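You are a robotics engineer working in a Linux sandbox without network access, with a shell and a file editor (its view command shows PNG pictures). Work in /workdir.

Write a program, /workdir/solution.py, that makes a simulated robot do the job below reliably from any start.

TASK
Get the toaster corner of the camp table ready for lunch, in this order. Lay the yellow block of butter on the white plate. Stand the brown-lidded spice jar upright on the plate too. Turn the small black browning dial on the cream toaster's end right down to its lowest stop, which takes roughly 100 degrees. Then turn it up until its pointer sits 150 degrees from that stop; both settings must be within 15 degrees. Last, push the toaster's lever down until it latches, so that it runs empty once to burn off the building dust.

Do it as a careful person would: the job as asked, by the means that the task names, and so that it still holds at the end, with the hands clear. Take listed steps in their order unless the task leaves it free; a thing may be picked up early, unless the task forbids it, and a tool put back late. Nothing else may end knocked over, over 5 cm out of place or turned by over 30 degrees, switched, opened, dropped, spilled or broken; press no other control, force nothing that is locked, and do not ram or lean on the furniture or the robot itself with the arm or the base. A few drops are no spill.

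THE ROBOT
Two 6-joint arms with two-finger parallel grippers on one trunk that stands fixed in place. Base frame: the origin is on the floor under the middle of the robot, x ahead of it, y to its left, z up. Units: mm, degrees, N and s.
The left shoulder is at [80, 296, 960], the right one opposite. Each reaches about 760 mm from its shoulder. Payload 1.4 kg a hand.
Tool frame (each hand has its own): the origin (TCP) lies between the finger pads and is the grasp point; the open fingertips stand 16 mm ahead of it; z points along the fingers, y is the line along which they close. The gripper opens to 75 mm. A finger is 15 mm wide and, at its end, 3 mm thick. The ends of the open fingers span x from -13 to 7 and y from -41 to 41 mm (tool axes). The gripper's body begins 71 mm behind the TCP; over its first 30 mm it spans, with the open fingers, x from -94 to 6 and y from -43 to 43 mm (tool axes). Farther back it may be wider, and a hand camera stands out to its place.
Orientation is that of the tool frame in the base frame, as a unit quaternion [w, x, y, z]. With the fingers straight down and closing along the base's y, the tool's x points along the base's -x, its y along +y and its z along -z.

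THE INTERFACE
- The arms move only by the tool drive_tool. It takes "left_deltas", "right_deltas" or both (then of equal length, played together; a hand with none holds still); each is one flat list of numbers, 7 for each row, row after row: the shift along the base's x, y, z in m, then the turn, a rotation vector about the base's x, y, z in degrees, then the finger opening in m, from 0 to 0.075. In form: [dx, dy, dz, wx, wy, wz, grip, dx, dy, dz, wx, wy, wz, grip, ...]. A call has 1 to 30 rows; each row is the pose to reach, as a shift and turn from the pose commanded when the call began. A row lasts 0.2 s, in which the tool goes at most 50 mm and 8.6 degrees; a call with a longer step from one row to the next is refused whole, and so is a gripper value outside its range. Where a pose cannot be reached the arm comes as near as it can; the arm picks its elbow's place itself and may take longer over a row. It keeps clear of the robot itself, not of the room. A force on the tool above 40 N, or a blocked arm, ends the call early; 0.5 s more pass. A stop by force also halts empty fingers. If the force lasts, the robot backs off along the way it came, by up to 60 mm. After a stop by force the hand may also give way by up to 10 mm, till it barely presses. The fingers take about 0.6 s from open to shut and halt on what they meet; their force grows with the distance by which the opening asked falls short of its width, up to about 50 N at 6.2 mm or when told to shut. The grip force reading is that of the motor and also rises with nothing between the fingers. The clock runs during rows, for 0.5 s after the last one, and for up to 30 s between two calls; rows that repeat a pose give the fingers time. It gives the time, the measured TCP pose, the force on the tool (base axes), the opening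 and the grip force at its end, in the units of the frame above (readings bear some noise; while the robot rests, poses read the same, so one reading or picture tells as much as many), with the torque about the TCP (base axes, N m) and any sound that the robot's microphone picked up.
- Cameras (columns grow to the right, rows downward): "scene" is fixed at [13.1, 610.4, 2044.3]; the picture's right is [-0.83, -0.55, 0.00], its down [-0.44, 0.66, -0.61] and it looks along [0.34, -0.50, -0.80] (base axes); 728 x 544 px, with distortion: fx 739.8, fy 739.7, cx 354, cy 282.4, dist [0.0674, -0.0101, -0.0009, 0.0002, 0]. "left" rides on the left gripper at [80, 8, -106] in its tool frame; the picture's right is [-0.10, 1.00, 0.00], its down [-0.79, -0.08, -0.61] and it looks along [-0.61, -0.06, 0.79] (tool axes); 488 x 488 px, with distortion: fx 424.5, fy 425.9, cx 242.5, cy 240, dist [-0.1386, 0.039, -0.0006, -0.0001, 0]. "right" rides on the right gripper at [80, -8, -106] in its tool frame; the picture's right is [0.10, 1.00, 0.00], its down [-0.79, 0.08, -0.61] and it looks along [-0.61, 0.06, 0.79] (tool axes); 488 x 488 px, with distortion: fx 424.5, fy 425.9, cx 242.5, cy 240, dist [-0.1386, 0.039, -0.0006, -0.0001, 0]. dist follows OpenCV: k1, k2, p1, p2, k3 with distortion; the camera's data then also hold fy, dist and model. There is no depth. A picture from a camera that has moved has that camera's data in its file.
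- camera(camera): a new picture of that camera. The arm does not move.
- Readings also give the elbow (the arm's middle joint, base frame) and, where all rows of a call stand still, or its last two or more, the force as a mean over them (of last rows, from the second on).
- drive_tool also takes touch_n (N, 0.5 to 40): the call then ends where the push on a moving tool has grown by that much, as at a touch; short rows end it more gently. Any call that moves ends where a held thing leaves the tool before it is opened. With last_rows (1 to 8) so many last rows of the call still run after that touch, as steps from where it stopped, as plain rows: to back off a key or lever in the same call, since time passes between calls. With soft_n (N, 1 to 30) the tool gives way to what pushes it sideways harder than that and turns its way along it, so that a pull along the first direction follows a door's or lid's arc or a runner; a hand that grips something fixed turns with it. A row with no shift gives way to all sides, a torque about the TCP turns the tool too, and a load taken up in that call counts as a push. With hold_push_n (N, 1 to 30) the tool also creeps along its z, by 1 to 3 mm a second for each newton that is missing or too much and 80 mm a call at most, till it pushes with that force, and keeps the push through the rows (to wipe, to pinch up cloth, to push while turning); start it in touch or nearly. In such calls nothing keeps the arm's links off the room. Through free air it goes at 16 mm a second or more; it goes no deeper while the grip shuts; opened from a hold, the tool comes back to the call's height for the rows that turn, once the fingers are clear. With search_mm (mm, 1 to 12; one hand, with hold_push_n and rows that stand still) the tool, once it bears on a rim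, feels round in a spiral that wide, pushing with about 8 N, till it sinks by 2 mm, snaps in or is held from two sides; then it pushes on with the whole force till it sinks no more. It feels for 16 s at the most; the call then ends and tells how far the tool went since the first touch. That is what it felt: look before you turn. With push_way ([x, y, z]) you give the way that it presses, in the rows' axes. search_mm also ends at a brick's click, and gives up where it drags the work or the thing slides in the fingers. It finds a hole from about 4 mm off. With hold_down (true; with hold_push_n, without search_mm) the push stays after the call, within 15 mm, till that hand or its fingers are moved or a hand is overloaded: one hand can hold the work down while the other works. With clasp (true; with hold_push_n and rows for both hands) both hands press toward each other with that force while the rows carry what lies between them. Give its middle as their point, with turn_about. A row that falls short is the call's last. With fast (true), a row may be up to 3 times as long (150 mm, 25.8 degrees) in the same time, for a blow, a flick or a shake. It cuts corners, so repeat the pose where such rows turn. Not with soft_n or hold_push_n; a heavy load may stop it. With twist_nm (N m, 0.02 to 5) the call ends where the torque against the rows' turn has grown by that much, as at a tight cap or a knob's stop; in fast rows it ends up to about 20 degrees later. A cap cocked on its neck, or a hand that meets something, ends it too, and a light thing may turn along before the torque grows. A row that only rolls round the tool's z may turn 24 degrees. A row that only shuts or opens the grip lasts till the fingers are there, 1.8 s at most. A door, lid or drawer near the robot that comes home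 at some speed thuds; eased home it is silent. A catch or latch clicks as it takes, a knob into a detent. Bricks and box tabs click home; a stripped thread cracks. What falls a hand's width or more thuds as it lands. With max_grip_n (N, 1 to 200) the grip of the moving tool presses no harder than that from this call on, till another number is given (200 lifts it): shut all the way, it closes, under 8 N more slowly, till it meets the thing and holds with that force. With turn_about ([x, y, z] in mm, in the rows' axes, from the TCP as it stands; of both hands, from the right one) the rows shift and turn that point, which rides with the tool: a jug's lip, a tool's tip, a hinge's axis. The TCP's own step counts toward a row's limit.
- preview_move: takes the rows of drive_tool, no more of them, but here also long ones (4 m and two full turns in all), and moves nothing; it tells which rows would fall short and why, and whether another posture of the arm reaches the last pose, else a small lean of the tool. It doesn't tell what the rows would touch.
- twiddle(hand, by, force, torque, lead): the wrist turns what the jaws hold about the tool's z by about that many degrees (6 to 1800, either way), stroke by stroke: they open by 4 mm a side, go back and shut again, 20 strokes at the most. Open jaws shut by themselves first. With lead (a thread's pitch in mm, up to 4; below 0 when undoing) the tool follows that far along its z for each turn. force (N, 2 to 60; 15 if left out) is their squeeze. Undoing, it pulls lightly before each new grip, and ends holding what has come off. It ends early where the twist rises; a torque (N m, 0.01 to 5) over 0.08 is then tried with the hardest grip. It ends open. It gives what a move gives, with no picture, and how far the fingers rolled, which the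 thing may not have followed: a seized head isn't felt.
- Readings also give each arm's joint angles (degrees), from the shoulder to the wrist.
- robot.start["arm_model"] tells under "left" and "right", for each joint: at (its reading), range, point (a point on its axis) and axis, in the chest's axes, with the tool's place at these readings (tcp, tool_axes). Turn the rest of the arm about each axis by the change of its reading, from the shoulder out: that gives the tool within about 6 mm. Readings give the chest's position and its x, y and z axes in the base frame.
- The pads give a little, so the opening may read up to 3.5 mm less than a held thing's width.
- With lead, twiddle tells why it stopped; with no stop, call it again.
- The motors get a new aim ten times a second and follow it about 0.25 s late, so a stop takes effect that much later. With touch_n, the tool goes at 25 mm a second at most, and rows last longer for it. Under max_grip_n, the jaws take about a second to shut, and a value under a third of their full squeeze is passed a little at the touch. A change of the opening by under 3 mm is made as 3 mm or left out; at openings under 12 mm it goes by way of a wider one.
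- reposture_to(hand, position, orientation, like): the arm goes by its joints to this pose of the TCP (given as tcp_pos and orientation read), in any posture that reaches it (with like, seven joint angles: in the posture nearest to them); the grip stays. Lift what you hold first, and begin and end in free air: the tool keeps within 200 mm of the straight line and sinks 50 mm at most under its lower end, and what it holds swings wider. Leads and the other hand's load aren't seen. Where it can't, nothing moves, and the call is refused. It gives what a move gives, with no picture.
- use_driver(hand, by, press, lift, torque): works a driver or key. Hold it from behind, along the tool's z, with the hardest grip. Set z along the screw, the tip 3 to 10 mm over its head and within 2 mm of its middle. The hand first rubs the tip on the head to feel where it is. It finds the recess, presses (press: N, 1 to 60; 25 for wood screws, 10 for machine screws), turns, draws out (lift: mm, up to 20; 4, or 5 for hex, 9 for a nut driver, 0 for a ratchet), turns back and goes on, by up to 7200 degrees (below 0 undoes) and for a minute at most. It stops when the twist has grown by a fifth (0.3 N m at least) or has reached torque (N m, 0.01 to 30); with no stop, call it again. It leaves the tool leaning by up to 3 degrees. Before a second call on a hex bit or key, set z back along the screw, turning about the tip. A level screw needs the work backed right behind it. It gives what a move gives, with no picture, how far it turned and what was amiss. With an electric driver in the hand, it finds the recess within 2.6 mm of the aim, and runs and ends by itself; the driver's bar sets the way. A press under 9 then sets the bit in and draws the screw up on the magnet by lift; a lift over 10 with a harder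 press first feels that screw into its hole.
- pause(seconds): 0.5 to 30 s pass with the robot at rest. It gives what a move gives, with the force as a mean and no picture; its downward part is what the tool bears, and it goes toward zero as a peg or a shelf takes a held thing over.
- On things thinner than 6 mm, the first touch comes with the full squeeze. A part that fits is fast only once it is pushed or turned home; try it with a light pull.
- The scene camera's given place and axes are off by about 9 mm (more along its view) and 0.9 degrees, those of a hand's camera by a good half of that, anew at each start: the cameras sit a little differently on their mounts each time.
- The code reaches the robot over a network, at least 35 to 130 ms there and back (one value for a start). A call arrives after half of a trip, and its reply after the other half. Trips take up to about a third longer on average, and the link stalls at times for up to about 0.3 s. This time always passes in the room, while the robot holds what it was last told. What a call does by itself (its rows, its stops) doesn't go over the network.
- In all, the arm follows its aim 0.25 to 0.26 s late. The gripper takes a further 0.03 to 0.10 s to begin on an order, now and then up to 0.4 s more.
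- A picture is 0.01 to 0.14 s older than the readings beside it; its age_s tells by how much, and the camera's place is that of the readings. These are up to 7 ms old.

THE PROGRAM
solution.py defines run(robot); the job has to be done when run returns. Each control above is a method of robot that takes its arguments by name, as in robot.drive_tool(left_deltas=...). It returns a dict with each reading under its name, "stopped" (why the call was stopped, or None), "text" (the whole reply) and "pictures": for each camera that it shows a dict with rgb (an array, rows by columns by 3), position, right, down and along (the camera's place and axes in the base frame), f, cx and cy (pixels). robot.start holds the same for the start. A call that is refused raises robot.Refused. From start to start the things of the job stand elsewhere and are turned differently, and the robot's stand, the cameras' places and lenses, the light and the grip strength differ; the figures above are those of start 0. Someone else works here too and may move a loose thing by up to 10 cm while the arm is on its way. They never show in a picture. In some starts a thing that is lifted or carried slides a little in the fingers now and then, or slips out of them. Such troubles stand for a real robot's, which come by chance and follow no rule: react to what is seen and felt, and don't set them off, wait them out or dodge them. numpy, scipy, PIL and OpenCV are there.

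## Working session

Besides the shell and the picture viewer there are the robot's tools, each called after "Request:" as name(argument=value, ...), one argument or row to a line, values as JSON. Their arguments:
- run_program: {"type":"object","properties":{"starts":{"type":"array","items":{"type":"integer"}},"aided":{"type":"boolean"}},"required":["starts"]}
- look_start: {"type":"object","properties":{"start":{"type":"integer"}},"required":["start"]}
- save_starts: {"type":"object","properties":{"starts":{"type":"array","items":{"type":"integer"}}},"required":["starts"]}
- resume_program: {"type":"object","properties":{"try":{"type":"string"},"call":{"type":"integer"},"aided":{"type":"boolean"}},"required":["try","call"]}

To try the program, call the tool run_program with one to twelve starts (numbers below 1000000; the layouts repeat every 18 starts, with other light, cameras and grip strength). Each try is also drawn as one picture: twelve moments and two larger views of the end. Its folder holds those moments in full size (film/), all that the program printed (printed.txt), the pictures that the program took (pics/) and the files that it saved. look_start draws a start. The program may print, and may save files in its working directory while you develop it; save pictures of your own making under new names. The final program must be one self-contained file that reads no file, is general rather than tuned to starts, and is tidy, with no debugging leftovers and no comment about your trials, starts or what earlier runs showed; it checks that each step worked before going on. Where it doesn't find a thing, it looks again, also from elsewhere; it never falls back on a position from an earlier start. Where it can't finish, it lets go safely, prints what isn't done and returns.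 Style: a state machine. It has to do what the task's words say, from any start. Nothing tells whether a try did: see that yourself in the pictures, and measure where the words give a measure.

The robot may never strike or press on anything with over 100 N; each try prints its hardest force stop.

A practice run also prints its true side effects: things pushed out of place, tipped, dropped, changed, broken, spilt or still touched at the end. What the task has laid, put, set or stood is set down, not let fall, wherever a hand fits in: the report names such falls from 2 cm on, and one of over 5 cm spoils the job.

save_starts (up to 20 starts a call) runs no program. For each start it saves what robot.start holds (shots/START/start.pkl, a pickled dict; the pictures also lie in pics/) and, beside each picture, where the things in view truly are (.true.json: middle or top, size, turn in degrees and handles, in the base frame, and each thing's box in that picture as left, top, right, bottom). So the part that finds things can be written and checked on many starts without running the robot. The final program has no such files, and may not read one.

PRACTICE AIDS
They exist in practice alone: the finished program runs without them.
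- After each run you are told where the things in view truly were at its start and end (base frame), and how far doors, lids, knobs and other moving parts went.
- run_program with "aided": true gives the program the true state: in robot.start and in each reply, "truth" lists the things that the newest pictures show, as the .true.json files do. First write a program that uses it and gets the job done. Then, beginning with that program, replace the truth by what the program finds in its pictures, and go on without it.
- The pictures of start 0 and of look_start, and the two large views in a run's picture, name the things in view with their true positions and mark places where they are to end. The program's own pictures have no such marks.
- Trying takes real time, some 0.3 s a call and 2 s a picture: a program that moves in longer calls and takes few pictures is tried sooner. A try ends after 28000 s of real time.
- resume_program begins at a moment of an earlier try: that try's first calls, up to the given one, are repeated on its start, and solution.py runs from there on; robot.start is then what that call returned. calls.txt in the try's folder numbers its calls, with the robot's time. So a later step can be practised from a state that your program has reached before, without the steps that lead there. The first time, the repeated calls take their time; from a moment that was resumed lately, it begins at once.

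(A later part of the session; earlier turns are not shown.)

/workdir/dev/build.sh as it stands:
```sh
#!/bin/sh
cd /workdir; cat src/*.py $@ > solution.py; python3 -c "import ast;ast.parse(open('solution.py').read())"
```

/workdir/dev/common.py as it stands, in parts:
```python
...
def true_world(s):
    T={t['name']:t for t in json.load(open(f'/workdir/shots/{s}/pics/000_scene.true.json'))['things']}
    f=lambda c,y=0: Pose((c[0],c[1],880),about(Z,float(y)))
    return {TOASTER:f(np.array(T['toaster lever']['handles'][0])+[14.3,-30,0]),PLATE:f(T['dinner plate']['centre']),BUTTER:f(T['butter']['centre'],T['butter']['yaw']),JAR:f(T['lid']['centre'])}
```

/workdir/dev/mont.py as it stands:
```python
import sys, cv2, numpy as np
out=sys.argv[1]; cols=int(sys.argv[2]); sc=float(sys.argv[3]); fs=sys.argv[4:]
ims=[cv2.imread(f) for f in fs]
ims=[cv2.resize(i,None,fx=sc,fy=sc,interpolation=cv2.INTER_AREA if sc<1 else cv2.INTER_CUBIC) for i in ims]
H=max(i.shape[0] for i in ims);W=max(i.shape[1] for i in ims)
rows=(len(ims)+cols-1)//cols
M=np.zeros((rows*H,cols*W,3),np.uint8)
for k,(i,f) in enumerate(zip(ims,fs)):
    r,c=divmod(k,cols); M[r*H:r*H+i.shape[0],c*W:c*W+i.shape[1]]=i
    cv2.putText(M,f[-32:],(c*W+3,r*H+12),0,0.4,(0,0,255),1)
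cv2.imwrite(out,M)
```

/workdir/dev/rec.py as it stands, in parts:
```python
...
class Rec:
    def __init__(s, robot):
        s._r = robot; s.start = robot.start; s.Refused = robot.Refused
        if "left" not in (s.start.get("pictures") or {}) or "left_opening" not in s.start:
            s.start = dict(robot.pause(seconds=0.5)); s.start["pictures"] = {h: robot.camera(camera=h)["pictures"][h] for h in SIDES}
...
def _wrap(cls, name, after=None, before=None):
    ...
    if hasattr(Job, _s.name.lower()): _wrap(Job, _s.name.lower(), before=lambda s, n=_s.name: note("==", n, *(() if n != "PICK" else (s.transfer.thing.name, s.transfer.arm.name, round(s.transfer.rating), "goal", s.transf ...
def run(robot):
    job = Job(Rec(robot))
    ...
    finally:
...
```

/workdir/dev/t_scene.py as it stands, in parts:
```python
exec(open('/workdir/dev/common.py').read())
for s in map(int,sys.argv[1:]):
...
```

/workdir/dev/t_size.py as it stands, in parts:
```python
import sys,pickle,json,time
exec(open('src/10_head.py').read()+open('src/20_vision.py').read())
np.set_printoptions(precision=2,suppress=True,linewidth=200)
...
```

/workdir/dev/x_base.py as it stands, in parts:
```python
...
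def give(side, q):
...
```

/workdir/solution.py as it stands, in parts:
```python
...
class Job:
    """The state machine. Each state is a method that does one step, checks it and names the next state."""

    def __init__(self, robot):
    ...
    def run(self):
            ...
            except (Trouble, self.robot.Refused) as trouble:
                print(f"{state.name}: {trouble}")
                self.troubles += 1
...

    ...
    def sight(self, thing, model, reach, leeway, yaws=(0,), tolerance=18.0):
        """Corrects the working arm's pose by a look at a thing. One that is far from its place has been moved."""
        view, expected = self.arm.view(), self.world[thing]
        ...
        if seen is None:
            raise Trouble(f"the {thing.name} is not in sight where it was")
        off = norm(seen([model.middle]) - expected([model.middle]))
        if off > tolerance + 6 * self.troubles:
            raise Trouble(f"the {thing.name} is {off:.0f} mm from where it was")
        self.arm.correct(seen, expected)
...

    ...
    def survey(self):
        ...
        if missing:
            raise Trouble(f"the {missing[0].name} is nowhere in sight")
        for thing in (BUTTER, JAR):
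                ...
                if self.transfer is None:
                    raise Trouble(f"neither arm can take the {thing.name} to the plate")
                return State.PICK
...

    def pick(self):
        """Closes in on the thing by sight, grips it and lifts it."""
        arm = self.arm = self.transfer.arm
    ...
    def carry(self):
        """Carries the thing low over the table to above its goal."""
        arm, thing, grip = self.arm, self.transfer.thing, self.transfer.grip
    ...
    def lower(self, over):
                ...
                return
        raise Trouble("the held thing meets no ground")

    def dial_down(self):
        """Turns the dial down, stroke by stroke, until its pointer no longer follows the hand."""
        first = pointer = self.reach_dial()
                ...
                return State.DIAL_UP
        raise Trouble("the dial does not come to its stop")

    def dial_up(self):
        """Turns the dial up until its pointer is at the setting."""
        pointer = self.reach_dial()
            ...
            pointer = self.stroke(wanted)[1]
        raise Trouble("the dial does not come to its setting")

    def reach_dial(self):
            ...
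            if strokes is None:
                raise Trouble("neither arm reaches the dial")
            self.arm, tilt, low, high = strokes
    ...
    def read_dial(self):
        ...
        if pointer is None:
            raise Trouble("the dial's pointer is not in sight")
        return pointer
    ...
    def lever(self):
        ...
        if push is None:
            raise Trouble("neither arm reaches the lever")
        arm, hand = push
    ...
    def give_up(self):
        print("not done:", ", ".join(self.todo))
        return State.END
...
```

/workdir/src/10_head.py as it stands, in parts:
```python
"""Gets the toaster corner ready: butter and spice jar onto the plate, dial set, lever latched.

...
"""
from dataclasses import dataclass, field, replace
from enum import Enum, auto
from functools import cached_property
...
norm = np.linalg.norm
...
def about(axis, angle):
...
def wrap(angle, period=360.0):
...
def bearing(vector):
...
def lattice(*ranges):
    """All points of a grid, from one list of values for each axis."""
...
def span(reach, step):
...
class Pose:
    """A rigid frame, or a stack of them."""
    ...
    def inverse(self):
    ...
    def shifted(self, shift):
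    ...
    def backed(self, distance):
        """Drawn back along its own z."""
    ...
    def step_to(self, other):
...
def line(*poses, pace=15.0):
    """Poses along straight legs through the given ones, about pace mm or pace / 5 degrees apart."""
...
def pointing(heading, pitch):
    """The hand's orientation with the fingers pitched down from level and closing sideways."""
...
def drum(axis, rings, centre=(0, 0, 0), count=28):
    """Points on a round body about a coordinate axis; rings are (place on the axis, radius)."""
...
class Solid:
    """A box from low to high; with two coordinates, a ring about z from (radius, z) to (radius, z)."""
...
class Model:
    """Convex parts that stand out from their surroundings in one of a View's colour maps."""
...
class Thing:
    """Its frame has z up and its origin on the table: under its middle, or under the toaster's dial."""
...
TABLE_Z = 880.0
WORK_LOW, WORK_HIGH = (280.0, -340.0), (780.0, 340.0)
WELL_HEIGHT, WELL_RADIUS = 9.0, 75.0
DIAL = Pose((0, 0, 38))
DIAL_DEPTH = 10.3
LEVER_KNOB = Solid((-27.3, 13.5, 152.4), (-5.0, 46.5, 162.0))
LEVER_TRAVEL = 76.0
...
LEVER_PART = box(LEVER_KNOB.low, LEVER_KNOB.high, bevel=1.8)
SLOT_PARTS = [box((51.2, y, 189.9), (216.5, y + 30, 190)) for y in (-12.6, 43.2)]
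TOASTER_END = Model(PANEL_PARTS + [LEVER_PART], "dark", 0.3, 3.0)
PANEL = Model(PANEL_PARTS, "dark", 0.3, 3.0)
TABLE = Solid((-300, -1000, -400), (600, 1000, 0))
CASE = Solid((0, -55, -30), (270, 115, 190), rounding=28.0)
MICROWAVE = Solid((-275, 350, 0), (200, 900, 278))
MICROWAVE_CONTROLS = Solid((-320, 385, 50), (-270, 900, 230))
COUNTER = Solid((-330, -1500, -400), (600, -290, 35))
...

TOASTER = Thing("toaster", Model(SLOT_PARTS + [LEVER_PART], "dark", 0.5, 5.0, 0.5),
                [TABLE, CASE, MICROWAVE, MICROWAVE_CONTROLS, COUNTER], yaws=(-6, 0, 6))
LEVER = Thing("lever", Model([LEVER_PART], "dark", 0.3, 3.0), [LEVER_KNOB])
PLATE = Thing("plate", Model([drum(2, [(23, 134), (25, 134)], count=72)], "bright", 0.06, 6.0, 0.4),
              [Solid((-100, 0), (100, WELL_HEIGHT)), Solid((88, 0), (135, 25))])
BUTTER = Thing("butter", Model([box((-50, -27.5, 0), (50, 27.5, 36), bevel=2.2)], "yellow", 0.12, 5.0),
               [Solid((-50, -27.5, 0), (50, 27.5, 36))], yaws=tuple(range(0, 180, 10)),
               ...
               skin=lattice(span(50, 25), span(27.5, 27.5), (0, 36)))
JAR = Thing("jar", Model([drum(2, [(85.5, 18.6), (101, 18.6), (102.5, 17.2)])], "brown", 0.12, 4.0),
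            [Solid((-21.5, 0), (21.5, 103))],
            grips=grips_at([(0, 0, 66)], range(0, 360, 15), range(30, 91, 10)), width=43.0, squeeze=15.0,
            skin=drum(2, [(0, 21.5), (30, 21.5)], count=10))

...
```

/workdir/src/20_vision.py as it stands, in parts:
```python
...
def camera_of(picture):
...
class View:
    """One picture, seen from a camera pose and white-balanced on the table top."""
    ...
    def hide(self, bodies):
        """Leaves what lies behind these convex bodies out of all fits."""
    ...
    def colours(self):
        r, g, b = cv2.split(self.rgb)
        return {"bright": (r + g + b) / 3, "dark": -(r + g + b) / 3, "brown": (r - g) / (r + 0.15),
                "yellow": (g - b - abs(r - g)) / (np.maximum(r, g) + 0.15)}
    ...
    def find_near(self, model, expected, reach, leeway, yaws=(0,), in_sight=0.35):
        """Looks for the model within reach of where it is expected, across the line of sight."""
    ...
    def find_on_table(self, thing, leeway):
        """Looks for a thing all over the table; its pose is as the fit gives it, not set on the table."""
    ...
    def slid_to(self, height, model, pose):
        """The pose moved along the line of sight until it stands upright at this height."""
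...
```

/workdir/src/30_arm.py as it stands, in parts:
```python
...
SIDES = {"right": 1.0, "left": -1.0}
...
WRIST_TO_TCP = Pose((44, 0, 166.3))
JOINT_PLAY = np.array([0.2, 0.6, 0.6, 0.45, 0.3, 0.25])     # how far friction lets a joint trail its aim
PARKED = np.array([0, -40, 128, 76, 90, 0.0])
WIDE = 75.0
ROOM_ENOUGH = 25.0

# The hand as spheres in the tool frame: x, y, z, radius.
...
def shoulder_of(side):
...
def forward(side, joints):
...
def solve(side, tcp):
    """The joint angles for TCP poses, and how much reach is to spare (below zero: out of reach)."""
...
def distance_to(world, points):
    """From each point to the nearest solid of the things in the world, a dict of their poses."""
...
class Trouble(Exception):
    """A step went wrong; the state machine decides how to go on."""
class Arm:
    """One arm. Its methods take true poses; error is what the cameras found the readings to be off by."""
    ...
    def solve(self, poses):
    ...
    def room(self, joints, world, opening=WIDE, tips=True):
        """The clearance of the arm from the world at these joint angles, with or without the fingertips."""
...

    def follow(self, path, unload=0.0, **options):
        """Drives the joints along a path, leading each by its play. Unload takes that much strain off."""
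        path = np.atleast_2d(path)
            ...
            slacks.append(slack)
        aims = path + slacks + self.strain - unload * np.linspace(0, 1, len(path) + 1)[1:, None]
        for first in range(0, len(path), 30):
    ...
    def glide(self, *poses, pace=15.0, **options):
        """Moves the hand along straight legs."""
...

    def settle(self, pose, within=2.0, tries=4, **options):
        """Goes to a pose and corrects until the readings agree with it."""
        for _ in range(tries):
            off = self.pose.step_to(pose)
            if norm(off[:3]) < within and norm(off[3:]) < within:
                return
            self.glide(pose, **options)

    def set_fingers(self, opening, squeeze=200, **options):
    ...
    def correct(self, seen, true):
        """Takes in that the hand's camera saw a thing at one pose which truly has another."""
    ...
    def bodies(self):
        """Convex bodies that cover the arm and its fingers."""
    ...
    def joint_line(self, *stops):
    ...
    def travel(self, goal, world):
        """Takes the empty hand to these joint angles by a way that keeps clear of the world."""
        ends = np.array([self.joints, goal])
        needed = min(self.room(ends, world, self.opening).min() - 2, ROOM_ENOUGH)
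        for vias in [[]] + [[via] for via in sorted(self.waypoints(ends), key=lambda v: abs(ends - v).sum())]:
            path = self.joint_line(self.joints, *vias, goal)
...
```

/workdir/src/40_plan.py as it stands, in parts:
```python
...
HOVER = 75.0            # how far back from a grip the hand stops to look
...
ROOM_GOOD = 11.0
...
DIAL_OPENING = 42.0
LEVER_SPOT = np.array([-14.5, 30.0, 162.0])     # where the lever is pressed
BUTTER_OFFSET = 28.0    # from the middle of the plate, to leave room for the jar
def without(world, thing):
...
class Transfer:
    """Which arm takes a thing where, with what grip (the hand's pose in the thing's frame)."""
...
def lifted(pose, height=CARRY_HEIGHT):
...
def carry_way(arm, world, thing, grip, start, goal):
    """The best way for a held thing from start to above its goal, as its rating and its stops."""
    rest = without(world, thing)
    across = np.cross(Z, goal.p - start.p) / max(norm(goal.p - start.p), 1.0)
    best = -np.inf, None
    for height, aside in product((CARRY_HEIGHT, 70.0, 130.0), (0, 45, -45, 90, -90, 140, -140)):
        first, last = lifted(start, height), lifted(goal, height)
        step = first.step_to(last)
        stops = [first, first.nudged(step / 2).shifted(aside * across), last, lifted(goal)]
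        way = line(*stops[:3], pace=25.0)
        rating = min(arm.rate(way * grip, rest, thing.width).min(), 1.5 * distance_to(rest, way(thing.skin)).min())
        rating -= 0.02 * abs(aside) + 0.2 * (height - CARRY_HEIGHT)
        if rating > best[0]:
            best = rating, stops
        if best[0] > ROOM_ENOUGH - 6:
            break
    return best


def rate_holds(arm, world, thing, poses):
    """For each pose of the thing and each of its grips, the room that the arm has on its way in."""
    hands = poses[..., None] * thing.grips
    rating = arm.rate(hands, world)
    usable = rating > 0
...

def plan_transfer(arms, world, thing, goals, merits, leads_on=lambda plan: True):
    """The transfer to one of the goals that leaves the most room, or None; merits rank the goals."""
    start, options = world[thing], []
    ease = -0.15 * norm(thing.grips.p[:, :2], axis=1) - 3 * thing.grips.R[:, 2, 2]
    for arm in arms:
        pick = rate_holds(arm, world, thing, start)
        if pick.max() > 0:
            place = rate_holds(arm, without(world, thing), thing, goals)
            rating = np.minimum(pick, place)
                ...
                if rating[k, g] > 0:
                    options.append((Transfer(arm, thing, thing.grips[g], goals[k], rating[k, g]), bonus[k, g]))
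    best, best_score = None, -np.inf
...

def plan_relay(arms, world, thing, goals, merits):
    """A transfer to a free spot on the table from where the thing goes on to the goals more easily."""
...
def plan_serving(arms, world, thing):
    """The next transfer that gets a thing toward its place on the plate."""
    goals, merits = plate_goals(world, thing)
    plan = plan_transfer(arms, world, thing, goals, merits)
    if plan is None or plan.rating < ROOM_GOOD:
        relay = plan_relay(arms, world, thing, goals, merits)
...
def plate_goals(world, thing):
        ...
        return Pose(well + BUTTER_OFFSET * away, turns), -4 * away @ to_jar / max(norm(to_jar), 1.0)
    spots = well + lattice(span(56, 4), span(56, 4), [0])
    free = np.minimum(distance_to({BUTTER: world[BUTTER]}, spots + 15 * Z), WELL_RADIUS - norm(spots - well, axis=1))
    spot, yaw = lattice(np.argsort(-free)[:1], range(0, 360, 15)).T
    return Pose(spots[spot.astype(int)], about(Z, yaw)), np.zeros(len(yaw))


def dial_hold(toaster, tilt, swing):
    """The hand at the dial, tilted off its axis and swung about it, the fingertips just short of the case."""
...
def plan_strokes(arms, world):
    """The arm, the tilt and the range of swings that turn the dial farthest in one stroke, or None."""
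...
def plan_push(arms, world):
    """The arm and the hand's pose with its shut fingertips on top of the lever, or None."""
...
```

```bash
cd /workdir; cp -r src /tmp/src_draft1; python3 - <<'E'
def sub(path, *pairs):
    s=open(path).read()
    for a,b in pairs:
        assert s.count(a)==1,(path,a,s.count(a)); s=s.replace(a,b)
    open(path,'w').write(s)
sub('src/10_head.py',
("from dataclasses import dataclass, field, replace\n","from contextlib import suppress\nfrom dataclasses import dataclass\n"),
("WELL_HEIGHT, WELL_RADIUS = 9.0, 75.0","WELL_HEIGHT, WELL_RADIUS = 6.0, 75.0"),
("""TOASTER = Thing("toaster", Model(SLOT_PARTS + [LEVER_PART], "dark", 0.5, 5.0, 0.5),
                [TABLE, CASE, MICROWAVE, MICROWAVE_CONTROLS, COUNTER], yaws=(-6, 0, 6))
""","""FURNITURE = Thing("furniture", None, [TABLE, MICROWAVE, MICROWAVE_CONTROLS, COUNTER])
TOASTER = Thing("toaster", Model(SLOT_PARTS + [LEVER_PART], "dark", 0.5, 5.0, 0.5), [CASE], yaws=(-6, 0, 6))
"""),
("Solid((-100, 0), (100, WELL_HEIGHT))","Solid((-100, 0), (100, 9))"),
('"yellow", 0.12, 5.0)','"yellow", 0.12, 5.0, 0.55)'),
('"brown", 0.12, 4.0)','"brown", 0.12, 4.0, 0.5)'),
("skin=drum(2, [(0, 21.5), (30, 21.5)], count=10)","skin=drum(2, [(0, 21.5), (30, 21.5), (103, 21.5)], count=10)"),
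)
sub('src/20_vision.py',('"brown": (r - g) / (r + 0.15),','"brown": 1.6 * (r - g - 0.15 * b),'))
sub('src/30_arm.py',
("JOINT_PLAY = np.array([0.2, 0.6, 0.6, 0.45, 0.3, 0.25])     # how far friction lets a joint trail its aim\n",
 "JOINT_PLAY = np.array([0.17, 0.7, 0.5, 0.42, 0.27, 0.25])   # how far friction lets a joint trail its aim\nELBOW_JERK = 0.8        # the elbow sticks, then slips by about this much\n"),
("WIDE = 75.0\n","LOOKOUT = np.array([0, -40, 104, 84, 90, 0.0])\nWIDE = 75.0\n"),
('''    def follow(self, path, unload=0.0, **options):
        """Drives the joints along a path, leading each by its play. Unload takes that much strain off."""''',
'''    def follow(self, path, more_strain=0.0, **options):
        """Drives the joints along a path, leading each by its play, its strain and any more that is foreseen."""'''),
("aims = path + slacks + self.strain - unload * np.linspace(0, 1, len(path) + 1)[1:, None]","aims = path + slacks + self.strain + more_strain"),
('''    def settle(self, pose, within=2.0, tries=4, **options):
        """Goes to a pose and corrects until the readings agree with it."""
        for _ in range(tries):
            off = self.pose.step_to(pose)
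            if norm(off[:3]) < within and norm(off[3:]) < within:
                return
            self.glide(pose, **options)
''','''    def settle(self, pose, within=3.0, **options):
        """Goes to a pose and corrects until the readings agree with it, sparing the elbow small steps."""
        for _ in range(4):
            off = self.pose.step_to(pose)
            if norm(off[:3]) < within and norm(off[3:]) < 3:
                return
            if norm(off) > 10 or abs(self.solve(pose)[0] - self.joints)[2] > ELBOW_JERK:
                self.glide(pose, **options)
            else:
                slopes = self.read.step_to(forward(self.side, self.joints + 0.01 * np.diag([1, 1, 0, 1, 1, 1]))) / 0.01
                self.follow(self.joints + np.linalg.lstsq(slopes.T, off, rcond=0.01)[0])

    def back_off(self, distance):
        """Draws the hand back along its fingers and a little up, if it can."""
        joints, spare = self.solve(line(self.pose, self.pose.backed(distance).shifted(10 * Z), pace=10.0))
        if spare.min() > 0:
            self.follow(joints)
'''),
('''        ends = np.array([self.joints, goal])
        needed = min(self.room(ends, world, self.opening).min() - 2, ROOM_ENOUGH)
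''','''        self.aim = self.joints + self.slack + np.clip(self.strain, -1, 1)   # a free hand bears no load
        ends = np.array([self.joints, goal])
        start_room, goal_room = self.room(ends, world, self.opening)
        needed = min(start_room - 2, max(goal_room - 2, 0), ROOM_ENOUGH)
'''),
)
sub('src/40_plan.py',
("LEVER_SPOT = np.array([-14.5, 30.0, 162.0])","LEVER_SPOT = np.array([-13.0, 30.0, 162.0])"),
('''def rate_holds(arm, world, thing, poses):
    """For each pose of the thing and each of its grips, the room that the arm has on its way in."""
    hands = poses[..., None] * thing.grips
''','''def rate_holds(arm, world, poses, grips):
    """For each pose of a thing and each grip, the room that the arm has on its way in."""
    hands = poses[..., None] * grips
'''),
('''def plan_transfer(arms, world, thing, goals, merits, leads_on=lambda plan: True):''','''def plan_transfer(arms, world, thing, grips, goals, merits, leads_on=lambda plan: True):'''),
("ease = -0.15 * norm(thing.grips.p[:, :2], axis=1) - 3 * thing.grips.R[:, 2, 2]","ease = -0.15 * norm(grips.p[:, :2], axis=1) - 3 * grips.R[:, 2, 2]"),
("pick = rate_holds(arm, world, thing, start)","pick = rate_holds(arm, world, start, grips)"),
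("place = rate_holds(arm, without(world, thing), thing, goals)","place = rate_holds(arm, without(world, thing), goals, grips)"),
("Transfer(arm, thing, thing.grips[g], goals[k]","Transfer(arm, thing, grips[g], goals[k]"),
('''def plan_relay(arms''','''def table_goals(world, thing):
    """Free poses for a thing on the table, and their merits."""
    x, y, yaw = lattice((-225, -180, -135, -90), range(-190, 111, 50), range(0, 360, 20)).T
    spots = world[FURNITURE] * Pose(np.c_[x, y, 0 * x], about(Z, yaw))
    spots = spots[distance_to(without(world, thing), spots(thing.skin * [1, 1, 0] + 24 * Z)).min(-1) > 20]
    return spots, -0.015 * (norm(spots.p - world[thing].p, axis=1) + 2 * norm(spots.p - world[PLATE].p, axis=1))


def plan_relay(arms'''),
('''    rest = without(world, thing)
    x, y, yaw = lattice((-225, -180, -135, -90), range(-190, 111, 50), range(0, 360, 20)).T
    spots = world[TOASTER] * Pose(np.c_[x, y, 0 * x], about(Z, yaw))
    spots = spots[distance_to(rest, spots(thing.skin * [1, 1, 0] + 24 * Z)).min(-1) > 20]
    onward = np.max([np.minimum(rate_holds(arm, rest, thing, spots), rate_holds(arm, rest, thing, goals).max(0)).max(1)
                     for arm in arms], axis=0)
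    if not (onward > ROOM_GOOD).any():
        return None
    spots, onward = spots[onward > ROOM_GOOD], onward[onward > ROOM_GOOD]
    detour = norm(spots.p - world[thing].p, axis=1) + 2 * norm(spots.p - world[PLATE].p, axis=1)

    def leads_on(plan):
        second = plan_transfer(arms, {**world, thing: plan.goal}, thing, goals, merits)
        return second is not None and second.rating > ROOM_GOOD

    return plan_transfer(arms, world, thing, spots, 0.7 * onward - 0.015 * detour, leads_on)
''','''    rest, grips = without(world, thing), thing.grips
    spots, nearness = table_goals(world, thing)
    onward = np.max([np.minimum(rate_holds(arm, rest, spots, grips), rate_holds(arm, rest, goals, grips).max(0)).max(1)
                     for arm in arms], axis=0)
    good = onward > ROOM_GOOD
    if not good.any():
        return None

    def leads_on(plan):
        second = plan_transfer(arms, {**world, thing: plan.goal}, thing, grips, goals, merits)
        return second is not None and second.rating > ROOM_GOOD

    return plan_transfer(arms, world, thing, grips, spots[good], (0.7 * onward + nearness)[good], leads_on)
'''),
("plan = plan_transfer(arms, world, thing, goals, merits)\n","plan = plan_transfer(arms, world, thing, thing.grips, goals, merits)\n"),
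('''    spots = well + lattice(span(56, 4), span(56, 4), [0])
    free = np.minimum(distance_to({BUTTER: world[BUTTER]}, spots + 15 * Z), WELL_RADIUS - norm(spots - well, axis=1))
    spot, yaw = lattice(np.argsort(-free)[:1], range(0, 360, 15)).T
    return Pose(spots[spot.astype(int)], about(Z, yaw)), np.zeros(len(yaw))
''','''    return Pose(roomiest_spot(world)[0], about(Z, np.arange(0, 360, 15))), np.zeros(24)


def roomiest_spot(world):
    """The place in the plate's well that is farthest from the butter and the rim, and how far."""
    offsets = lattice(span(56, 4), span(56, 4), [0])
    spots = world[PLATE].p + WELL_HEIGHT * Z + offsets
    free = np.minimum(distance_to({BUTTER: world[BUTTER]}, spots + 15 * Z), WELL_RADIUS - norm(offsets, axis=1))
    return spots[free.argmax()], free.max()
'''),
)
E
cat > src/50_job.py <<'E'


# ---------------------------------------------------------------------------- the job

DIAL_TO_STOP, DIAL_SETTING = 100.0, 150.0
DIAL_SQUEEZE = 10.0
LEVER_DOUBLING = 60.0   # the lever pushes back twice as hard this far down as at the top
FELT_STRAIN = 7.5       # degrees; the most that the wrist is left to bear at rest
MOST_TROUBLES = 7       # in a row, before the job is given up
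MOST_STATES = 150


class Step(Enum):
    BUTTER = "butter laid on the plate"
    JAR = "spice jar stood on the plate"
    DIAL_DOWN = "dial turned down to its stop"
    DIAL_UP = "dial turned up by 150 degrees"
    LEVER = "lever latched"


class State(Enum):
    PARK = auto()
    ORIENT = auto()
    SURVEY = auto()
    PICK = auto()
    CARRY = auto()
    REPLAN = auto()
    SET_DOWN = auto()
    REACH_DIAL = auto()
    DIAL_DOWN = auto()
    DIAL_UP = auto()
    REACH_LEVER = auto()
    PRESS_LEVER = auto()
    CHECK_LEVER = auto()
    RECOVER = auto()
    GIVE_UP = auto()
    END = auto()


class Job:
    """The state machine. Each state is a method that does one step, checks it and names the next state."""

    def __init__(self, robot):
        self.robot = robot
        self.arms = [Arm(robot, name) for name in SIDES]
        self.arm = self.arms[0]     # the arm at work
        self.world = {}             # the pose of each thing found
        self.scene_excess = 0.0     # how much too high the scene camera's given place is
        self.todo = list(Step)
        self.troubles = 0
        self.after_parking = State.ORIENT
        self.transfer = None
        self.holding = False
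        self.strokes = None         # the hand's tilt and its range of swings at the dial
        self.stalls = 0             # strokes in a row that the dial did not follow
        self.dial_start = None      # the pointer's angle as it was found
        self.dial_stop = None       # and at the lowest stop
        self.push = None            # the hand's pose on top of the lever
        self.pushes = 0

    def run(self):
        state = State.PARK
        for _ in range(MOST_STATES):
            try:
                state = getattr(self, state.name.lower())()
            except (Trouble, self.robot.Refused) as trouble:
                print(f"{state.name}: {trouble}")
                self.troubles += 1
                state = State.RECOVER if self.troubles < MOST_TROUBLES else State.GIVE_UP
            if state is State.END:
                return
        self.give_up()

    def done(self, step):
        if step in self.todo:
            self.todo.remove(step)
            self.troubles = 0
            print("done:", step.value)

    # ------------------------------------------------------------------------ looking

    def scene(self):
        picture = self.robot.camera(camera="scene")["pictures"]["scene"]
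        view = View(picture, camera_of(picture).shifted(-self.scene_excess * Z))
        for arm in self.arms:
            view.hide(arm.bodies())
        return view

    def views(self):
        """The scene camera's view and then, for as long as more are asked for, the raised hands' views."""
        yield self.scene()
        for arm, heading in product(self.arms, (40, 10)):
            arm.follow(arm.joint_line(arm.joints, np.r_[heading, LOOKOUT[1:]]))
            view = arm.view()
            arm.follow(arm.joint_line(arm.joints, PARKED))
            yield view

    def standing(self, view, thing, seen):
        """The pose of a thing that was seen, set on the table or into the plate."""
        pose = view.slid_to(TABLE_Z, thing.model, seen)
        if thing.grips and norm((pose.p - self.world[PLATE].p)[:2]) < 125:
            return view.slid_to(TABLE_Z + WELL_HEIGHT, thing.model, seen)
        return pose

    def note(self, thing, pose):
        self.world[thing] = pose
        if thing is TOASTER:
            self.world[LEVER] = pose

    def find(self, *things):
        """Looks for the things, in this order and from one place after another, until all are found."""
        missing = list(things)
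        for view in self.views():
            for thing in things:
                if thing in missing and (PLATE not in missing or not thing.grips):
                    seen = view.find_on_table(thing, (30, 30, 10, 0.7, 0.7, 15))
                    if seen is not None:
                        self.note(thing, self.standing(view, thing, seen))
                        missing.remove(thing)
                if thing is JAR and thing not in missing:
                    view.hide([self.world[JAR](JAR.skin)])
            if not missing:
                return
        raise Trouble(f"the {missing[0].name} is nowhere in sight")

    def sees_change(self):
        """Looks, with a thing in hand, whether any of the others has been moved."""
        view, held, changed = self.scene(), self.transfer.thing, False
        view.hide([(self.arm.pose * self.transfer.grip.inverse())(1.2 * held.skin)])
        for thing in (PLATE, JAR, BUTTER):
            if thing is not held:
                seen = view.find_near(thing.model, self.world[thing], 110, (30, 30, 10, 0.7, 0.7, 15))
                pose = seen and self.standing(view, thing, seen)
                if pose and norm(pose.p - self.world[thing].p) > 12:
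                    self.world[thing], changed = pose, True
        return changed

    def sight(self, thing, model, reach, leeway, yaws=(0,), tolerance=18.0):
        """Corrects the working arm's pose by a look at a thing. One that is far from its place has been moved."""
        view, expected = self.arm.view(), self.world[thing]
        seen = view.find_near(model, expected, reach, leeway, yaws)
        if seen is None:
            raise Trouble(f"the {thing.name} is not in sight where it was")
        off = norm(seen([model.middle]) - expected([model.middle]))
        if off > tolerance + 6 * self.troubles:
            raise Trouble(f"the {thing.name} is {off:.0f} mm from where it was")
        self.arm.correct(seen, expected)
        return view, seen

    def approach(self, arm, pose):
        """Puts an arm to work and brings its open hand to a pose."""
        self.arm, arm.opening = arm, WIDE
        arm.travel(arm.solve(pose)[0], self.world)

    # ------------------------------------------------------------------------ getting one's bearings

    def park(self):
        """Draws both hands back from the table, clear of the things and out of the scene camera's way."""
        for arm in self.arms:
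            if not self.world:
                arm.follow(arm.joint_line(arm.joints, np.r_[arm.joints[0], PARKED[1:]], PARKED))
            elif abs(arm.joints - PARKED).max() > 6:
                arm.travel(PARKED, self.world)
        return self.after_parking

    def orient(self):
        """Finds the toaster, which marks the furniture too, and ties each arm to it by a look at its end."""
        seen = self.scene().find_on_table(TOASTER, (30, 30, 40, 0.7, 0.7, 5))
        if seen is not None:
            self.scene_excess += seen.p[2] - TABLE_Z
        self.find(TOASTER)
        toaster = self.world[FURNITURE] = self.world[TOASTER]
        for arm in self.arms:
            shoulder = shoulder_of(arm.side)
            heading = bearing(toaster.p - shoulder)
            arm.error[:2] = self.arm.error[:2]
            self.approach(arm, Pose(shoulder + about(Z, heading) @ (370, 0, 120), pointing(heading, 62)))
            self.sight(TOASTER, TOASTER_END, 70, (40, 40, 20, 3, 3, 3), tolerance=90.0)
            arm.travel(PARKED, self.world)
        self.after_parking = State.SURVEY
        return State.SURVEY

    def survey(self):
        """Sees where everything is, and so what is to be done next."""
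        self.find(TOASTER, PLATE, JAR, BUTTER)
        for thing, step in (BUTTER, Step.BUTTER), (JAR, Step.JAR):
            if not self.is_served(thing):
                self.todo = [other for other in Step if other in self.todo or other is step]
                self.transfer = plan_serving(self.arms, self.world, thing)
                if self.transfer is None:
                    raise Trouble(f"neither arm can take the {thing.name} to the plate")
                return State.PICK
            self.done(step)
        return State.REACH_DIAL if Step.DIAL_UP in self.todo else State.REACH_LEVER

    def is_served(self, thing):
        """Whether it is in the plate's well; the butter has to leave room for the jar."""
        if norm((self.world[thing].p - self.world[PLATE].p)[:2]) > WELL_RADIUS - 15:
            return False
        return thing is JAR or self.is_served(JAR) or roomiest_spot(self.world)[1] > JAR.width / 2 + 5

    # ------------------------------------------------------------------------ the butter and the jar

    def pick(self):
        """Closes in on the thing by sight, grips it and lifts it."""
        arm, thing, grip = self.transfer.arm, self.transfer.thing, self.transfer.grip
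        hand = self.world[thing] * grip
        leeway = (20, 20, 12, 2, 2, 6) if thing is BUTTER else (20, 20, 12, 0.3, 0.3, 0.1)
        self.approach(arm, hand.backed(HOVER))
        self.sight(thing, thing.model, 45, leeway, (-8, 0, 8) if thing is BUTTER else (0,))
        arm.settle(hand.backed(HOVER - 10), within=5.0)
        for back in (30, 0):
            arm.settle(hand.backed(back), within=3.5, pace=10.0)
            self.sight(thing, thing.model, 12, leeway, tolerance=12.0)
        arm.settle(hand, pace=10.0)
        arm.set_fingers(0.0, thing.squeeze)
        if abs(arm.gap - thing.width) > 7:
            raise Trouble(f"the {thing.name} is not gripped: the fingers are {arm.gap:.0f} mm apart")
        self.holding = True
        arm.settle(lifted(self.world[thing]) * grip, within=4.0, pace=10.0)
        self.check_hold()
        return State.REPLAN if self.sees_change() else State.CARRY

    def check_hold(self):
        if self.arm.gap < EMPTY_GAP:
            raise Trouble(f"the {self.transfer.thing.name} has slipped out of the fingers")

    def carry(self):
        """Carries the thing low over the table to above its goal."""
        arm, thing, grip = self.arm, self.transfer.thing, self.transfer.grip
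        stops = carry_way(arm, self.world, thing, grip, arm.pose * grip.inverse(), self.transfer.goal)[1]
        arm.glide(*(stop * grip for stop in stops))
        arm.settle(stops[-1] * grip, within=5.0)
        self.check_hold()
        return State.REPLAN if self.sees_change() else State.SET_DOWN

    def replan(self):
        """Finds a new goal for the thing in hand: on the plate or else on the table."""
        thing, grip = self.transfer.thing, self.transfer.grip
        held = self.arm.pose * grip.inverse()
        world = {**self.world, thing: Pose(held.p, about(Z, held.yaw))}
        for goals in (plate_goals, table_goals):
            plan = plan_transfer([self.arm], world, thing, grip[None], *goals(world, thing))
            if plan is not None:
                self.transfer = plan
                return State.CARRY
        raise Trouble(f"there is no place for the {thing.name}")

    def set_down(self):
        """Lowers the thing until it stands, lets go and backs off."""
        arm, hand = self.arm, self.transfer.goal * self.transfer.grip
        arm.settle(hand.shifted(14 * Z), pace=8.0)
        self.lower(hand)
        self.world[self.transfer.thing] = self.transfer.goal
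        arm.set_fingers(WIDE)
        self.holding = False
        arm.glide(arm.pose.backed(30).shifted(4 * Z), hand.backed(HOVER), pace=10.0)
        return State.PARK

    def lower(self, over):
        """Lowers the hand through a pose until what it holds stops sinking."""
        arm = self.arm
        for _ in range(25):
            height = arm.pose.p[2]
            arm.glide(over.shifted((height - 8 - over.p[2]) * Z), pace=4.0)
            self.check_hold()
            if height - arm.pose.p[2] < 2.5 and arm.pose.p[2] < over.p[2] + 25:
                return
        raise Trouble("the held thing meets no ground")

    # ------------------------------------------------------------------------ the dial

    def reach_dial(self):
        """Brings the open fingers before the dial."""
        plan = plan_strokes(self.arms, self.world)
        if plan is None:
            raise Trouble("neither arm reaches the dial")
        arm, tilt, low, high = plan
        self.strokes, self.stalls = (tilt, low, high), 0
        hand = dial_hold(self.world[TOASTER], tilt, (low + high) / 2)
        self.approach(arm, hand.backed(HOVER))
        self.sight(TOASTER, PANEL, 35, (20, 20, 12, 2, 2, 2), tolerance=25.0)
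        arm.opening = DIAL_OPENING
        arm.settle(hand.backed(25), pace=10.0)
        return State.DIAL_DOWN if Step.DIAL_DOWN in self.todo else State.DIAL_UP

    def dial_down(self):
        """Turns the dial down, stroke by stroke, until its pointer no longer follows the hand."""
        pointer = self.read_dial()
        if self.dial_start is None:
            self.dial_start = pointer
        for _ in range(16):
            left = DIAL_TO_STOP + wrap(pointer - self.dial_start)
            pointer = self.stroke(-max(left + 5, 14))
            if self.stalls >= (1 if left < 15 else 3):
                self.dial_stop, self.stalls = pointer, 0
                self.done(Step.DIAL_DOWN)
                return State.DIAL_UP
        raise Trouble("the dial does not come to its stop")

    def dial_up(self):
        """Turns the dial up until its pointer is at the setting."""
        pointer = self.read_dial()
        for _ in range(18):
            wanted = wrap(self.dial_stop + DIAL_SETTING - pointer)
            if abs(wanted) < 5:
                self.arm.back_off(HOVER)
                self.done(Step.DIAL_UP)
                return State.PARK
            pointer = self.stroke(wanted + 2 * np.sign(wanted))
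        raise Trouble("the dial does not come to its setting")

    def read_dial(self):
        view, seen = self.sight(TOASTER, PANEL, 12, (8, 8, 8, 1.5, 1, 1), tolerance=14.0)
        pointer = view.pointer(seen)
        if pointer is None:
            raise Trouble("the dial's pointer is not in sight")
        return pointer

    def stroke(self, wanted):
        """Grips the dial, harder after a stall, turns it by up to this much, lets go and reads the pointer."""
        arm, toaster = self.arm, self.world[TOASTER]
        tilt, low, high = self.strokes
        made = np.clip(wanted, low - high, high - low)
        start, end = (low + high - made) / 2, (low + high + made) / 2
        swing = bearing((toaster.R.T @ arm.pose.R)[1:, 1])
        arm.glide(*dial_hold(toaster, tilt, np.linspace(swing, start, 5)[1:]).shifted(-5 * toaster.R[:, 0]))
        before = self.read_dial()
        arm.settle(dial_hold(toaster, tilt, start), within=1.7)
        arm.set_fingers(0.0, DIAL_SQUEEZE * min(1 + self.stalls, 3))
        if abs(arm.gap - DIAL_WIDTH) > 5:
            raise Trouble(f"the dial is not gripped: the fingers are {arm.gap:.0f} mm apart")
        arm.glide(*dial_hold(toaster, tilt, np.linspace(start, end, 7)[1:]))
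        arm.set_fingers(DIAL_OPENING)
        after = self.read_dial()
        self.stalls = self.stalls + 1 if wrap(after - before) / made < 0.3 else 0
        return after

    # ------------------------------------------------------------------------ the lever

    def reach_lever(self):
        """Brings the shut fingertips over the lever's knob."""
        plan = plan_push(self.arms, self.world)
        if plan is None:
            raise Trouble("neither arm reaches the lever")
        arm, self.push = plan
        self.approach(arm, self.push.shifted(12 * Z).backed(HOVER))
        self.sight(LEVER, LEVER.model, 35, (20, 20, 12, 0.3, 0.3, 0.3), tolerance=25.0)
        arm.opening = 0.0
        arm.settle(self.push.shifted(12 * Z).backed(25), within=4.0, max_grip_n=200)
        arm.settle(self.push.shifted(8 * Z), within=2.5, pace=8.0)
        return State.PRESS_LEVER

    def press_lever(self):
        """Feels how hard the lever pushes back, then takes it down in one stroke that allows for the joints' give."""
        arm, hand = self.arm, self.push
        self.after_parking = State.CHECK_LEVER
        free, depth = arm.strain, -8.0
        for _ in range(14):
            arm.glide(hand.shifted(-(depth + 12) * Z), pace=6.0)
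            depth, load = hand.p[2] - arm.pose.p[2], arm.strain - free
            if depth > 30 or abs(load).max() > FELT_STRAIN:
                break
        down, up = np.linspace(depth, LEVER_TRAVEL, 15)[1:], np.linspace(LEVER_TRAVEL, 38, 9)[1:]
        loads = (LEVER_DOUBLING + down) / (LEVER_DOUBLING + max(depth, 0)) * 1.2 ** self.pushes
        loads = np.r_[loads, loads[-1] * np.r_[np.linspace(1.05, 1.3, 6), 1.3, 1.3, np.linspace(1.1, 0, 8)]]
        depths = np.r_[down, np.full(8, LEVER_TRAVEL), up]
        self.pushes += 1
        arm.follow(arm.solve(hand.shifted(-np.outer(depths, Z)))[0], more_strain=np.outer(loads - 1, load))
        arm.glide(hand.shifted(8 * Z))
        arm.back_off(HOVER)
        arm.opening = WIDE
        return State.PARK

    def check_lever(self):
        """Sees, with the hands clear, whether the lever has stayed down."""
        for view in self.views():
            up, down = (view.find_near(LEVER.model, self.world[LEVER].shifted(-depth * Z), 12, (8, 8, 4, 0.3, 0.3, 0.3))
                        for depth in (0, LEVER_TRAVEL))
            if down and not up:
                self.done(Step.LEVER)
                return State.END
            if up and not down:
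                self.after_parking = State.SURVEY
                raise Trouble("the lever has come up again")
        raise Trouble("the lever is nowhere in sight")

    # ------------------------------------------------------------------------ when something goes wrong

    def recover(self):
        """Finds a place for what is still held; otherwise lets go, backs off and starts afresh."""
        self.holding = self.holding and self.arm.gap > EMPTY_GAP
        if self.holding:
            return State.REPLAN
        self.arm.set_fingers(WIDE)
        self.arm.back_off(HOVER)
        return State.PARK

    def give_up(self):
        """Sets down what is held, takes the hands clear and tells what is left."""
        with suppress(Trouble, self.robot.Refused):
            if self.holding:
                self.lower(self.arm.pose)
        self.holding = False
        with suppress(Trouble, self.robot.Refused):
            self.recover()
            self.park()
        print("not done:", "; ".join(step.value for step in self.todo))
        return State.END


def run(robot):
    Job(robot).run()
E
python3 - <<'E'
def sub(path, *pairs):
    s=open(path).read()
    for a,b in pairs:
        assert s.count(a)==1,(path,a,s.count(a)); s=s.replace(a,b)
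    open(path,'w').write(s)
sub('/workdir/src/10_head.py',("DIAL_DEPTH = 10.3","DIAL_DEPTH, DIAL_WIDTH = 10.3, 23.0"))
sub('/workdir/src/30_arm.py',("WIDE = 75.0\n","WIDE = 75.0\nEMPTY_GAP = 20.0        # fingers closer than this hold neither the butter nor the jar\n"))
sub('/workdir/dev/common.py',("return {TOASTER:f(np.array(T['toaster lever']['handles'][0])+[14.3,-30,0]),","t=f(np.array(T['toaster lever']['handles'][0])+[14.3,-30,0])\n    return {FURNITURE:t,TOASTER:t,LEVER:t,"))
sub('/workdir/dev/rec.py',("def run(robot):","_wrap(Job, 'set_down', before=lambda s: s.arm.view())\ndef run(robot):"))
E
python3 dev/t_scene.py 0 1 2 3 4 5 6 7 8 > /tmp/a.txt & python3 dev/t_scene.py 9 10 11 12 13 14 15 16 17 >/tmp/b.txt; wait; cat /tmp/a.txt /tmp/b.txt; cat dev/t_plan.py
```

```text
0 dz-2 toaster [11.  -0.2] z-0 q0.97 y-0.1 | plate None | butter [-3.7  0.5] z0 q0.96 y-0.5 | jar [-3.3 -0.3] z0 q0.95 1.1
1 dz-26 toaster [  1.1 -17.6] z-1 q0.96 y-0.6 | plate [-4.4  1.5] z7 q0.92 | butter [-5.7 -1.1] z1 q0.95 y-0.3 | jar [-5.   2.2] z1 q0.96 0.8
2 dz-14 toaster [ -4.6 -15.9] z-0 q0.97 y0.5 | plate [-6.1 -2.8] z4 q0.76 | butter [-5.4 -4.7] z-4 q0.99 y0.2 | jar [-2.9 -7.6] z3 q0.96 1.3
3 dz3 toaster [ 2.6 -0.4] z0 q0.65 y0.0 | plate [-2.   1.4] z1 q0.99 | butter [-0.9  1.1] z0 q0.97 y0.7 | jar [ 0.6 -0.8] z3 q0.94 1.5
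4 dz-18 toaster [12.1 16.3] z-1 q0.98 y-0.2 | plate [-1.3 -1.7] z-1 q0.99 | butter [-2.1 -1.1] z-4 q0.96 y0.4 | jar [-3.1 -0.1] z3 q0.97 1.5
5 dz6 toaster [12.5 10.9] z0 q0.96 y-0.1 | plate [-2.3  4.4] z9 q0.92 | butter [-2.1  4.8] z-0 q0.97 y0.0 | jar [-3.   3.7] z2 q0.97 1.6
6 dz10 toaster [ 4.2 12. ] z1 q0.97 y0.7 | plate [-3.8 -1.2] z7 q0.94 | butter [-1.6 -2.8] z-2 q0.98 y1.3 | jar [-2.2 -2.6] z0 q0.96 1.0
7 dz-3 toaster [ 1.5 -0. ] z-0 q0.97 y0.9 | plate [-6.3 -7.2] z-1 q0.99 | butter [-2.8 -6.3] z-4 q0.98 y2.0 | jar [-0.5 -3.1] z6 q0.97 1.3
8 dz-13 toaster [5.  6.3] z0 q0.96 y0.5 | plate [-1.5  0.3] z2 q0.72 | butter [-1.1  1.3] z-7 q0.99 y0.0 | jar [-1.   1.7] z1 q0.96 1.4
9 dz-22 toaster [-5.5 -8.3] z-1 q0.94 y-0.6 | plate [-0.4 -2.4] z-1 q0.99 | butter [-1.7 -0.6] z-1 q0.97 y-1.1 | jar [-2.3  0.3] z4 q0.97 1.4
10 dz5 toaster [21.2 -1.1] z0 q0.97 y-0.2 | plate [-3.2  0.1] z2 q0.54 | butter [-2.4  0.2] z-5 q0.98 y-0.3 | jar [-1.7 -0.7] z0 q0.95 1.0
11 dz-3 toaster [ 9.5 15.8] z-0 q0.93 y0.5 | plate [-2.2 -0.3] z3 q0.87 | butter [-0.4  2.4] z-5 q0.96 y1.0 | jar [-0.3  1.1] z1 q0.97 1.4
12 dz-8 toaster [-9.8  4.8] z-0 q0.97 y1.0 | plate [-7.3 -1.4] z9 q0.99 | butter [-4.2 -4.2] z-1 q0.98 y0.9 | jar [-1.2 -4.3] z1 q0.96 0.9
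13 dz8 toaster [ 2.3 -1.7] z1 q0.98 y-0.3 | plate [-2.7 -1.2] z-1 q0.59 | butter [-1.4 -1.1] z-1 q0.98 y0.2 | jar [-2.2 -0.6] z1 q0.95 0.9
14 dz-7 toaster [ 8.1 -5.4] z-1 q0.97 y-0.2 | plate [-4.3 -3.4] z4 q0.98 | butter [-3.5 -3.1] z-1 q0.77 y-0.2 | jar [-3.5 -1.6] z3 q0.97 1.4
15 dz-37 toaster [ 5.2 -0.6] z-2 q0.97 y-0.6 | plate [-2.6  2.6] z8 q0.99 | butter None | jar [-3.9  1.6] z1 q0.96 0.9
16 dz-11 toaster [36.5 -2.8] z-1 q0.97 y-1.5 | plate [3.7 3.1] z2 q0.95 | butter [-2.7  2.9] z-6 q0.82 y-1.9 | jar [-6.7  1.9] z6 q0.97 1.5
17 dz20 toaster [-7.1  3.2] z1 q0.95 y0.1 | plate [-3.9  2.5] z5 q0.95 | butter [-1.8 -1.5] z4 q0.92 y1.4 | jar [-0.4 -2.2] z4 q0.95 1.4
exec(open('/workdir/dev/common.py').read())
def desc(t,w):
    if t is None: return 'NONE'
    a=w[t.thing]*t.grip; b=t.goal*t.grip; z=a.R[:,2]
    r,st=carry_way(t.arm,w,t.thing,t.grip,w[t.thing],t.goal)
    return f"{t.thing.name} {t.arm.name:5s} r{t.rating:4.0f} pitch{np.degrees(np.arcsin(-z[2])):3.0f} sh{t.grip.p[0]*np.sign(t.grip.R[0,2]):3.0f} sk{wrap(bearing(t.grip.R[:,1])-90,180)*(t.thing is BUTTER):3.0f} head{bearing(a.R[:,1])-90:5.0f}->{bearing(b.R[:,1])-90:5.0f} sp{t.arm.solve(a)[1]:4.0f},{t.arm.solve(b)[1]:4.0f} at{(t.goal.p-w[PLATE].p)[:2] if t.goal.p[2]>885 else ('TABLE',t.goal.p[:2])} way{r:3.0f} h{st[0].p[2]-880:.0f} as{norm(st[1].p-(st[0].p+st[2].p)/2):.0f}"
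if __name__=='__main__':
  for s in range(18):
    w=true_world(s); arms=[Arm(Fake(s),h) for h in SIDES]
    for th in (BUTTER,JAR):
        for k in range(3):
            t0=time.time(); t=plan_serving(arms,w,th); print(s,desc(t,w),round(time.time()-t0,1))
            if t is None: break
            w[th]=t.goal
            if t.goal.p[2]>885: break
```

```bash
cd /workdir; python3 dev/mont.py /tmp/o.png 2 1 shots/0/pics/000_scene.png shots/15/pics/000_scene.png; python3 dev/t_plan.py | cut -c1-150; dev/build.sh dev/rec.py
```

```text
0 butter left  r  13 pitch 50 sh -6 sk  0 head   11->   10 sp  29, 171 at[-4.9 27.6] way 25 h43 as0 0.6
0 jar right r  24 pitch 30 sh  0 sk  0 head   30->   75 sp 127,  71 at[  8. -36.] way 25 h43 as0 0.2
1 butter right r  17 pitch 57 sh -6 sk-10 head   41->   10 sp  64,  49 at('TABLE', array([531.3, -20. ])) way 13 h70 as0 3.3
1 butter left  r  13 pitch 50 sh  6 sk-10 head   10->    0 sp  21, 163 at[-4.9 27.6] way 22 h43 as0 0.4
1 jar right r  24 pitch 30 sh  0 sk  0 head   75->   75 sp 114,  48 at[  8. -36.] way 24 h43 as0 0.1
2 butter right r  22 pitch 45 sh  6 sk  0 head   54->   20 sp 147,  97 at('TABLE', array([486.3,  30. ])) way 25 h43 as0 2.7
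2 butter left  r  13 pitch 50 sh  6 sk  0 head   20->   20 sp  66, 156 at[-9.6 26.3] way 25 h43 as0 0.5
2 jar left  r  19 pitch 40 sh  0 sk -0 head  -30->  -30 sp  51, 154 at[ 20. -32.] way 24 h43 as0 0.1
3 butter left  r  11 pitch 50 sh  6 sk 10 head  -68->  -30 sp  18,  87 at[18.  21.4] way 20 h43 as45 2.4
3 jar left  r  24 pitch 30 sh  0 sk -0 head  -15->   30 sp  50, 132 at[-24. -28.] way 24 h43 as0 0.1
4 butter left  r  13 pitch 50 sh -6 sk  0 head  -13->  -10 sp 106, 158 at[ 4.9 27.6] way 25 h43 as0 0.4
4 jar right r  24 pitch 30 sh  0 sk  0 head   60->   60 sp 123,  60 at[ -8. -36.] way 24 h43 as0 0.1
5 butter left  r  13 pitch 50 sh -6 sk  0 head  -56->  -30 sp  75, 172 at[14.  24.2] way 19 h43 as0 0.6
5 jar right r  24 pitch 30 sh  0 sk  0 head   30->   30 sp  90, 137 at[-20. -32.] way 25 h43 as0 0.2
6 butter right r  12 pitch 50 sh  6 sk 10 head   77->   40 sp  92,  29 at[-14.   24.2] way 15 h43 as0 0.3
6 jar right r  24 pitch 30 sh  0 sk  0 head   30->   90 sp 164,  49 at[ 20. -32.] way 25 h43 as0 0.1
7 butter left  r  13 pitch 45 sh-17 sk-10 head  -22->  -20 sp  17, 123 at[ 4.9 27.6] way 20 h43 as90 0.3
7 jar right r  24 pitch 30 sh  0 sk  0 head   30->   60 sp 137,  57 at[ -8. -36.] way 25 h43 as0 0.0
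8 butter left  r  13 pitch 50 sh  6 sk  0 head   27->   20 sp  41, 156 at[-9.6 26.3] way 25 h43 as0 0.5
8 jar left  r  19 pitch 40 sh  0 sk  0 head    0->    0 sp  21, 158 at[ 20. -32.] way 19 h43 as0 0.1
9 butter right r  13 pitch 50 sh -6 sk  0 head   36->   40 sp 118,  41 at[-18.   21.4] way 25 h43 as0 0.3
9 jar right r  22 pitch 30 sh  0 sk  0 head   60->   90 sp 113,  48 at[ 24. -28.] way 24 h43 as0 0.2
10 butter left  r  13 pitch 50 sh  6 sk  0 head  -14->  -10 sp  79, 172 at[ 4.9 27.6] way 25 h43 as0 0.6
10 jar right r  24 pitch 30 sh  0 sk  0 head   30->   60 sp 182, 113 at[ -8. -36.] way 25 h43 as0 0.1
11 butter right r  19 pitch 57 sh  6 sk  0 head  -29->  -20 sp  49,  72 at('TABLE', array([441.3, -20. ])) way 24 h43 as0 2.6
11 butter left  r  13 pitch 50 sh  6 sk  0 head  -20->  -20 sp 113, 153 at[ 9.6 26.3] way 25 h43 as0 0.5
11 jar right r  24 pitch 30 sh  0 sk  0 head   30->   30 sp 119,  90 at[-20. -32.] way 24 h43 as0 0.2
12 butter left  r  13 pitch 50 sh  6 sk 10 head  -68->  -30 sp 106,  87 at[18.  21.4] way 25 h43 as0 0.3
12 jar left  r  24 pitch 30 sh  0 sk -0 head  -15->   30 sp  50, 132 at[-24. -28.] way 24 h43 as0 0.1
13 butter left  r  13 pitch 50 sh  6 sk  0 head  -58->  -10 sp 116, 142 at[ 4.9 27.6] way 25 h43 as0 0.4
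13 jar right r  23 pitch 30 sh  0 sk  0 head   75->   45 sp  39,  33 at[ -8. -36.] way 20 h43 as0 0.4
14 butter left  r  13 pitch 50 sh -6 sk  0 head  -13->  -10 sp 121, 140 at[ 4.9 27.6] way 25 h43 as0 0.6
14 jar right r  24 pitch 30 sh  0 sk  0 head   60->   60 sp 160,  81 at[ -8. -36.] way 24 h43 as0 0.2
15 butter left  r  13 pitch 50 sh -6 sk  0 head  -81->  -20 sp  89, 144 at[ 9.6 26.3] way 25 h43 as0 0.5
15 jar right r  24 pitch 30 sh  0 sk  0 head   45->   45 sp 165, 108 at[-20. -32.] way 24 h43 as0 0.1
16 butter right r  12 pitch 50 sh  6 sk-10 head   85->   60 sp  82,  22 at[-26.3   9.6] way  8 h43 as0 0.7
16 jar right r  19 pitch 40 sh  0 sk  0 head   30->   30 sp 152,  34 at[ 32. -20.] way 19 h43 as0 0.2
17 butter right r  19 pitch 57 sh  6 sk-10 head   31->   10 sp  20,  42 at('TABLE', array([486.3,  30. ])) way 19 h43 as45 4.1
17 butter left  r  13 pitch 50 sh -6 sk  0 head   20->   10 sp  71, 169 at[-4.9 27.6] way 25 h43 as0 0.5
17 jar left  r  19 pitch 40 sh  0 sk -0 head  -30->  -30 sp  91, 164 at[  8. -36.] way 24 h43 as0 0.3
```

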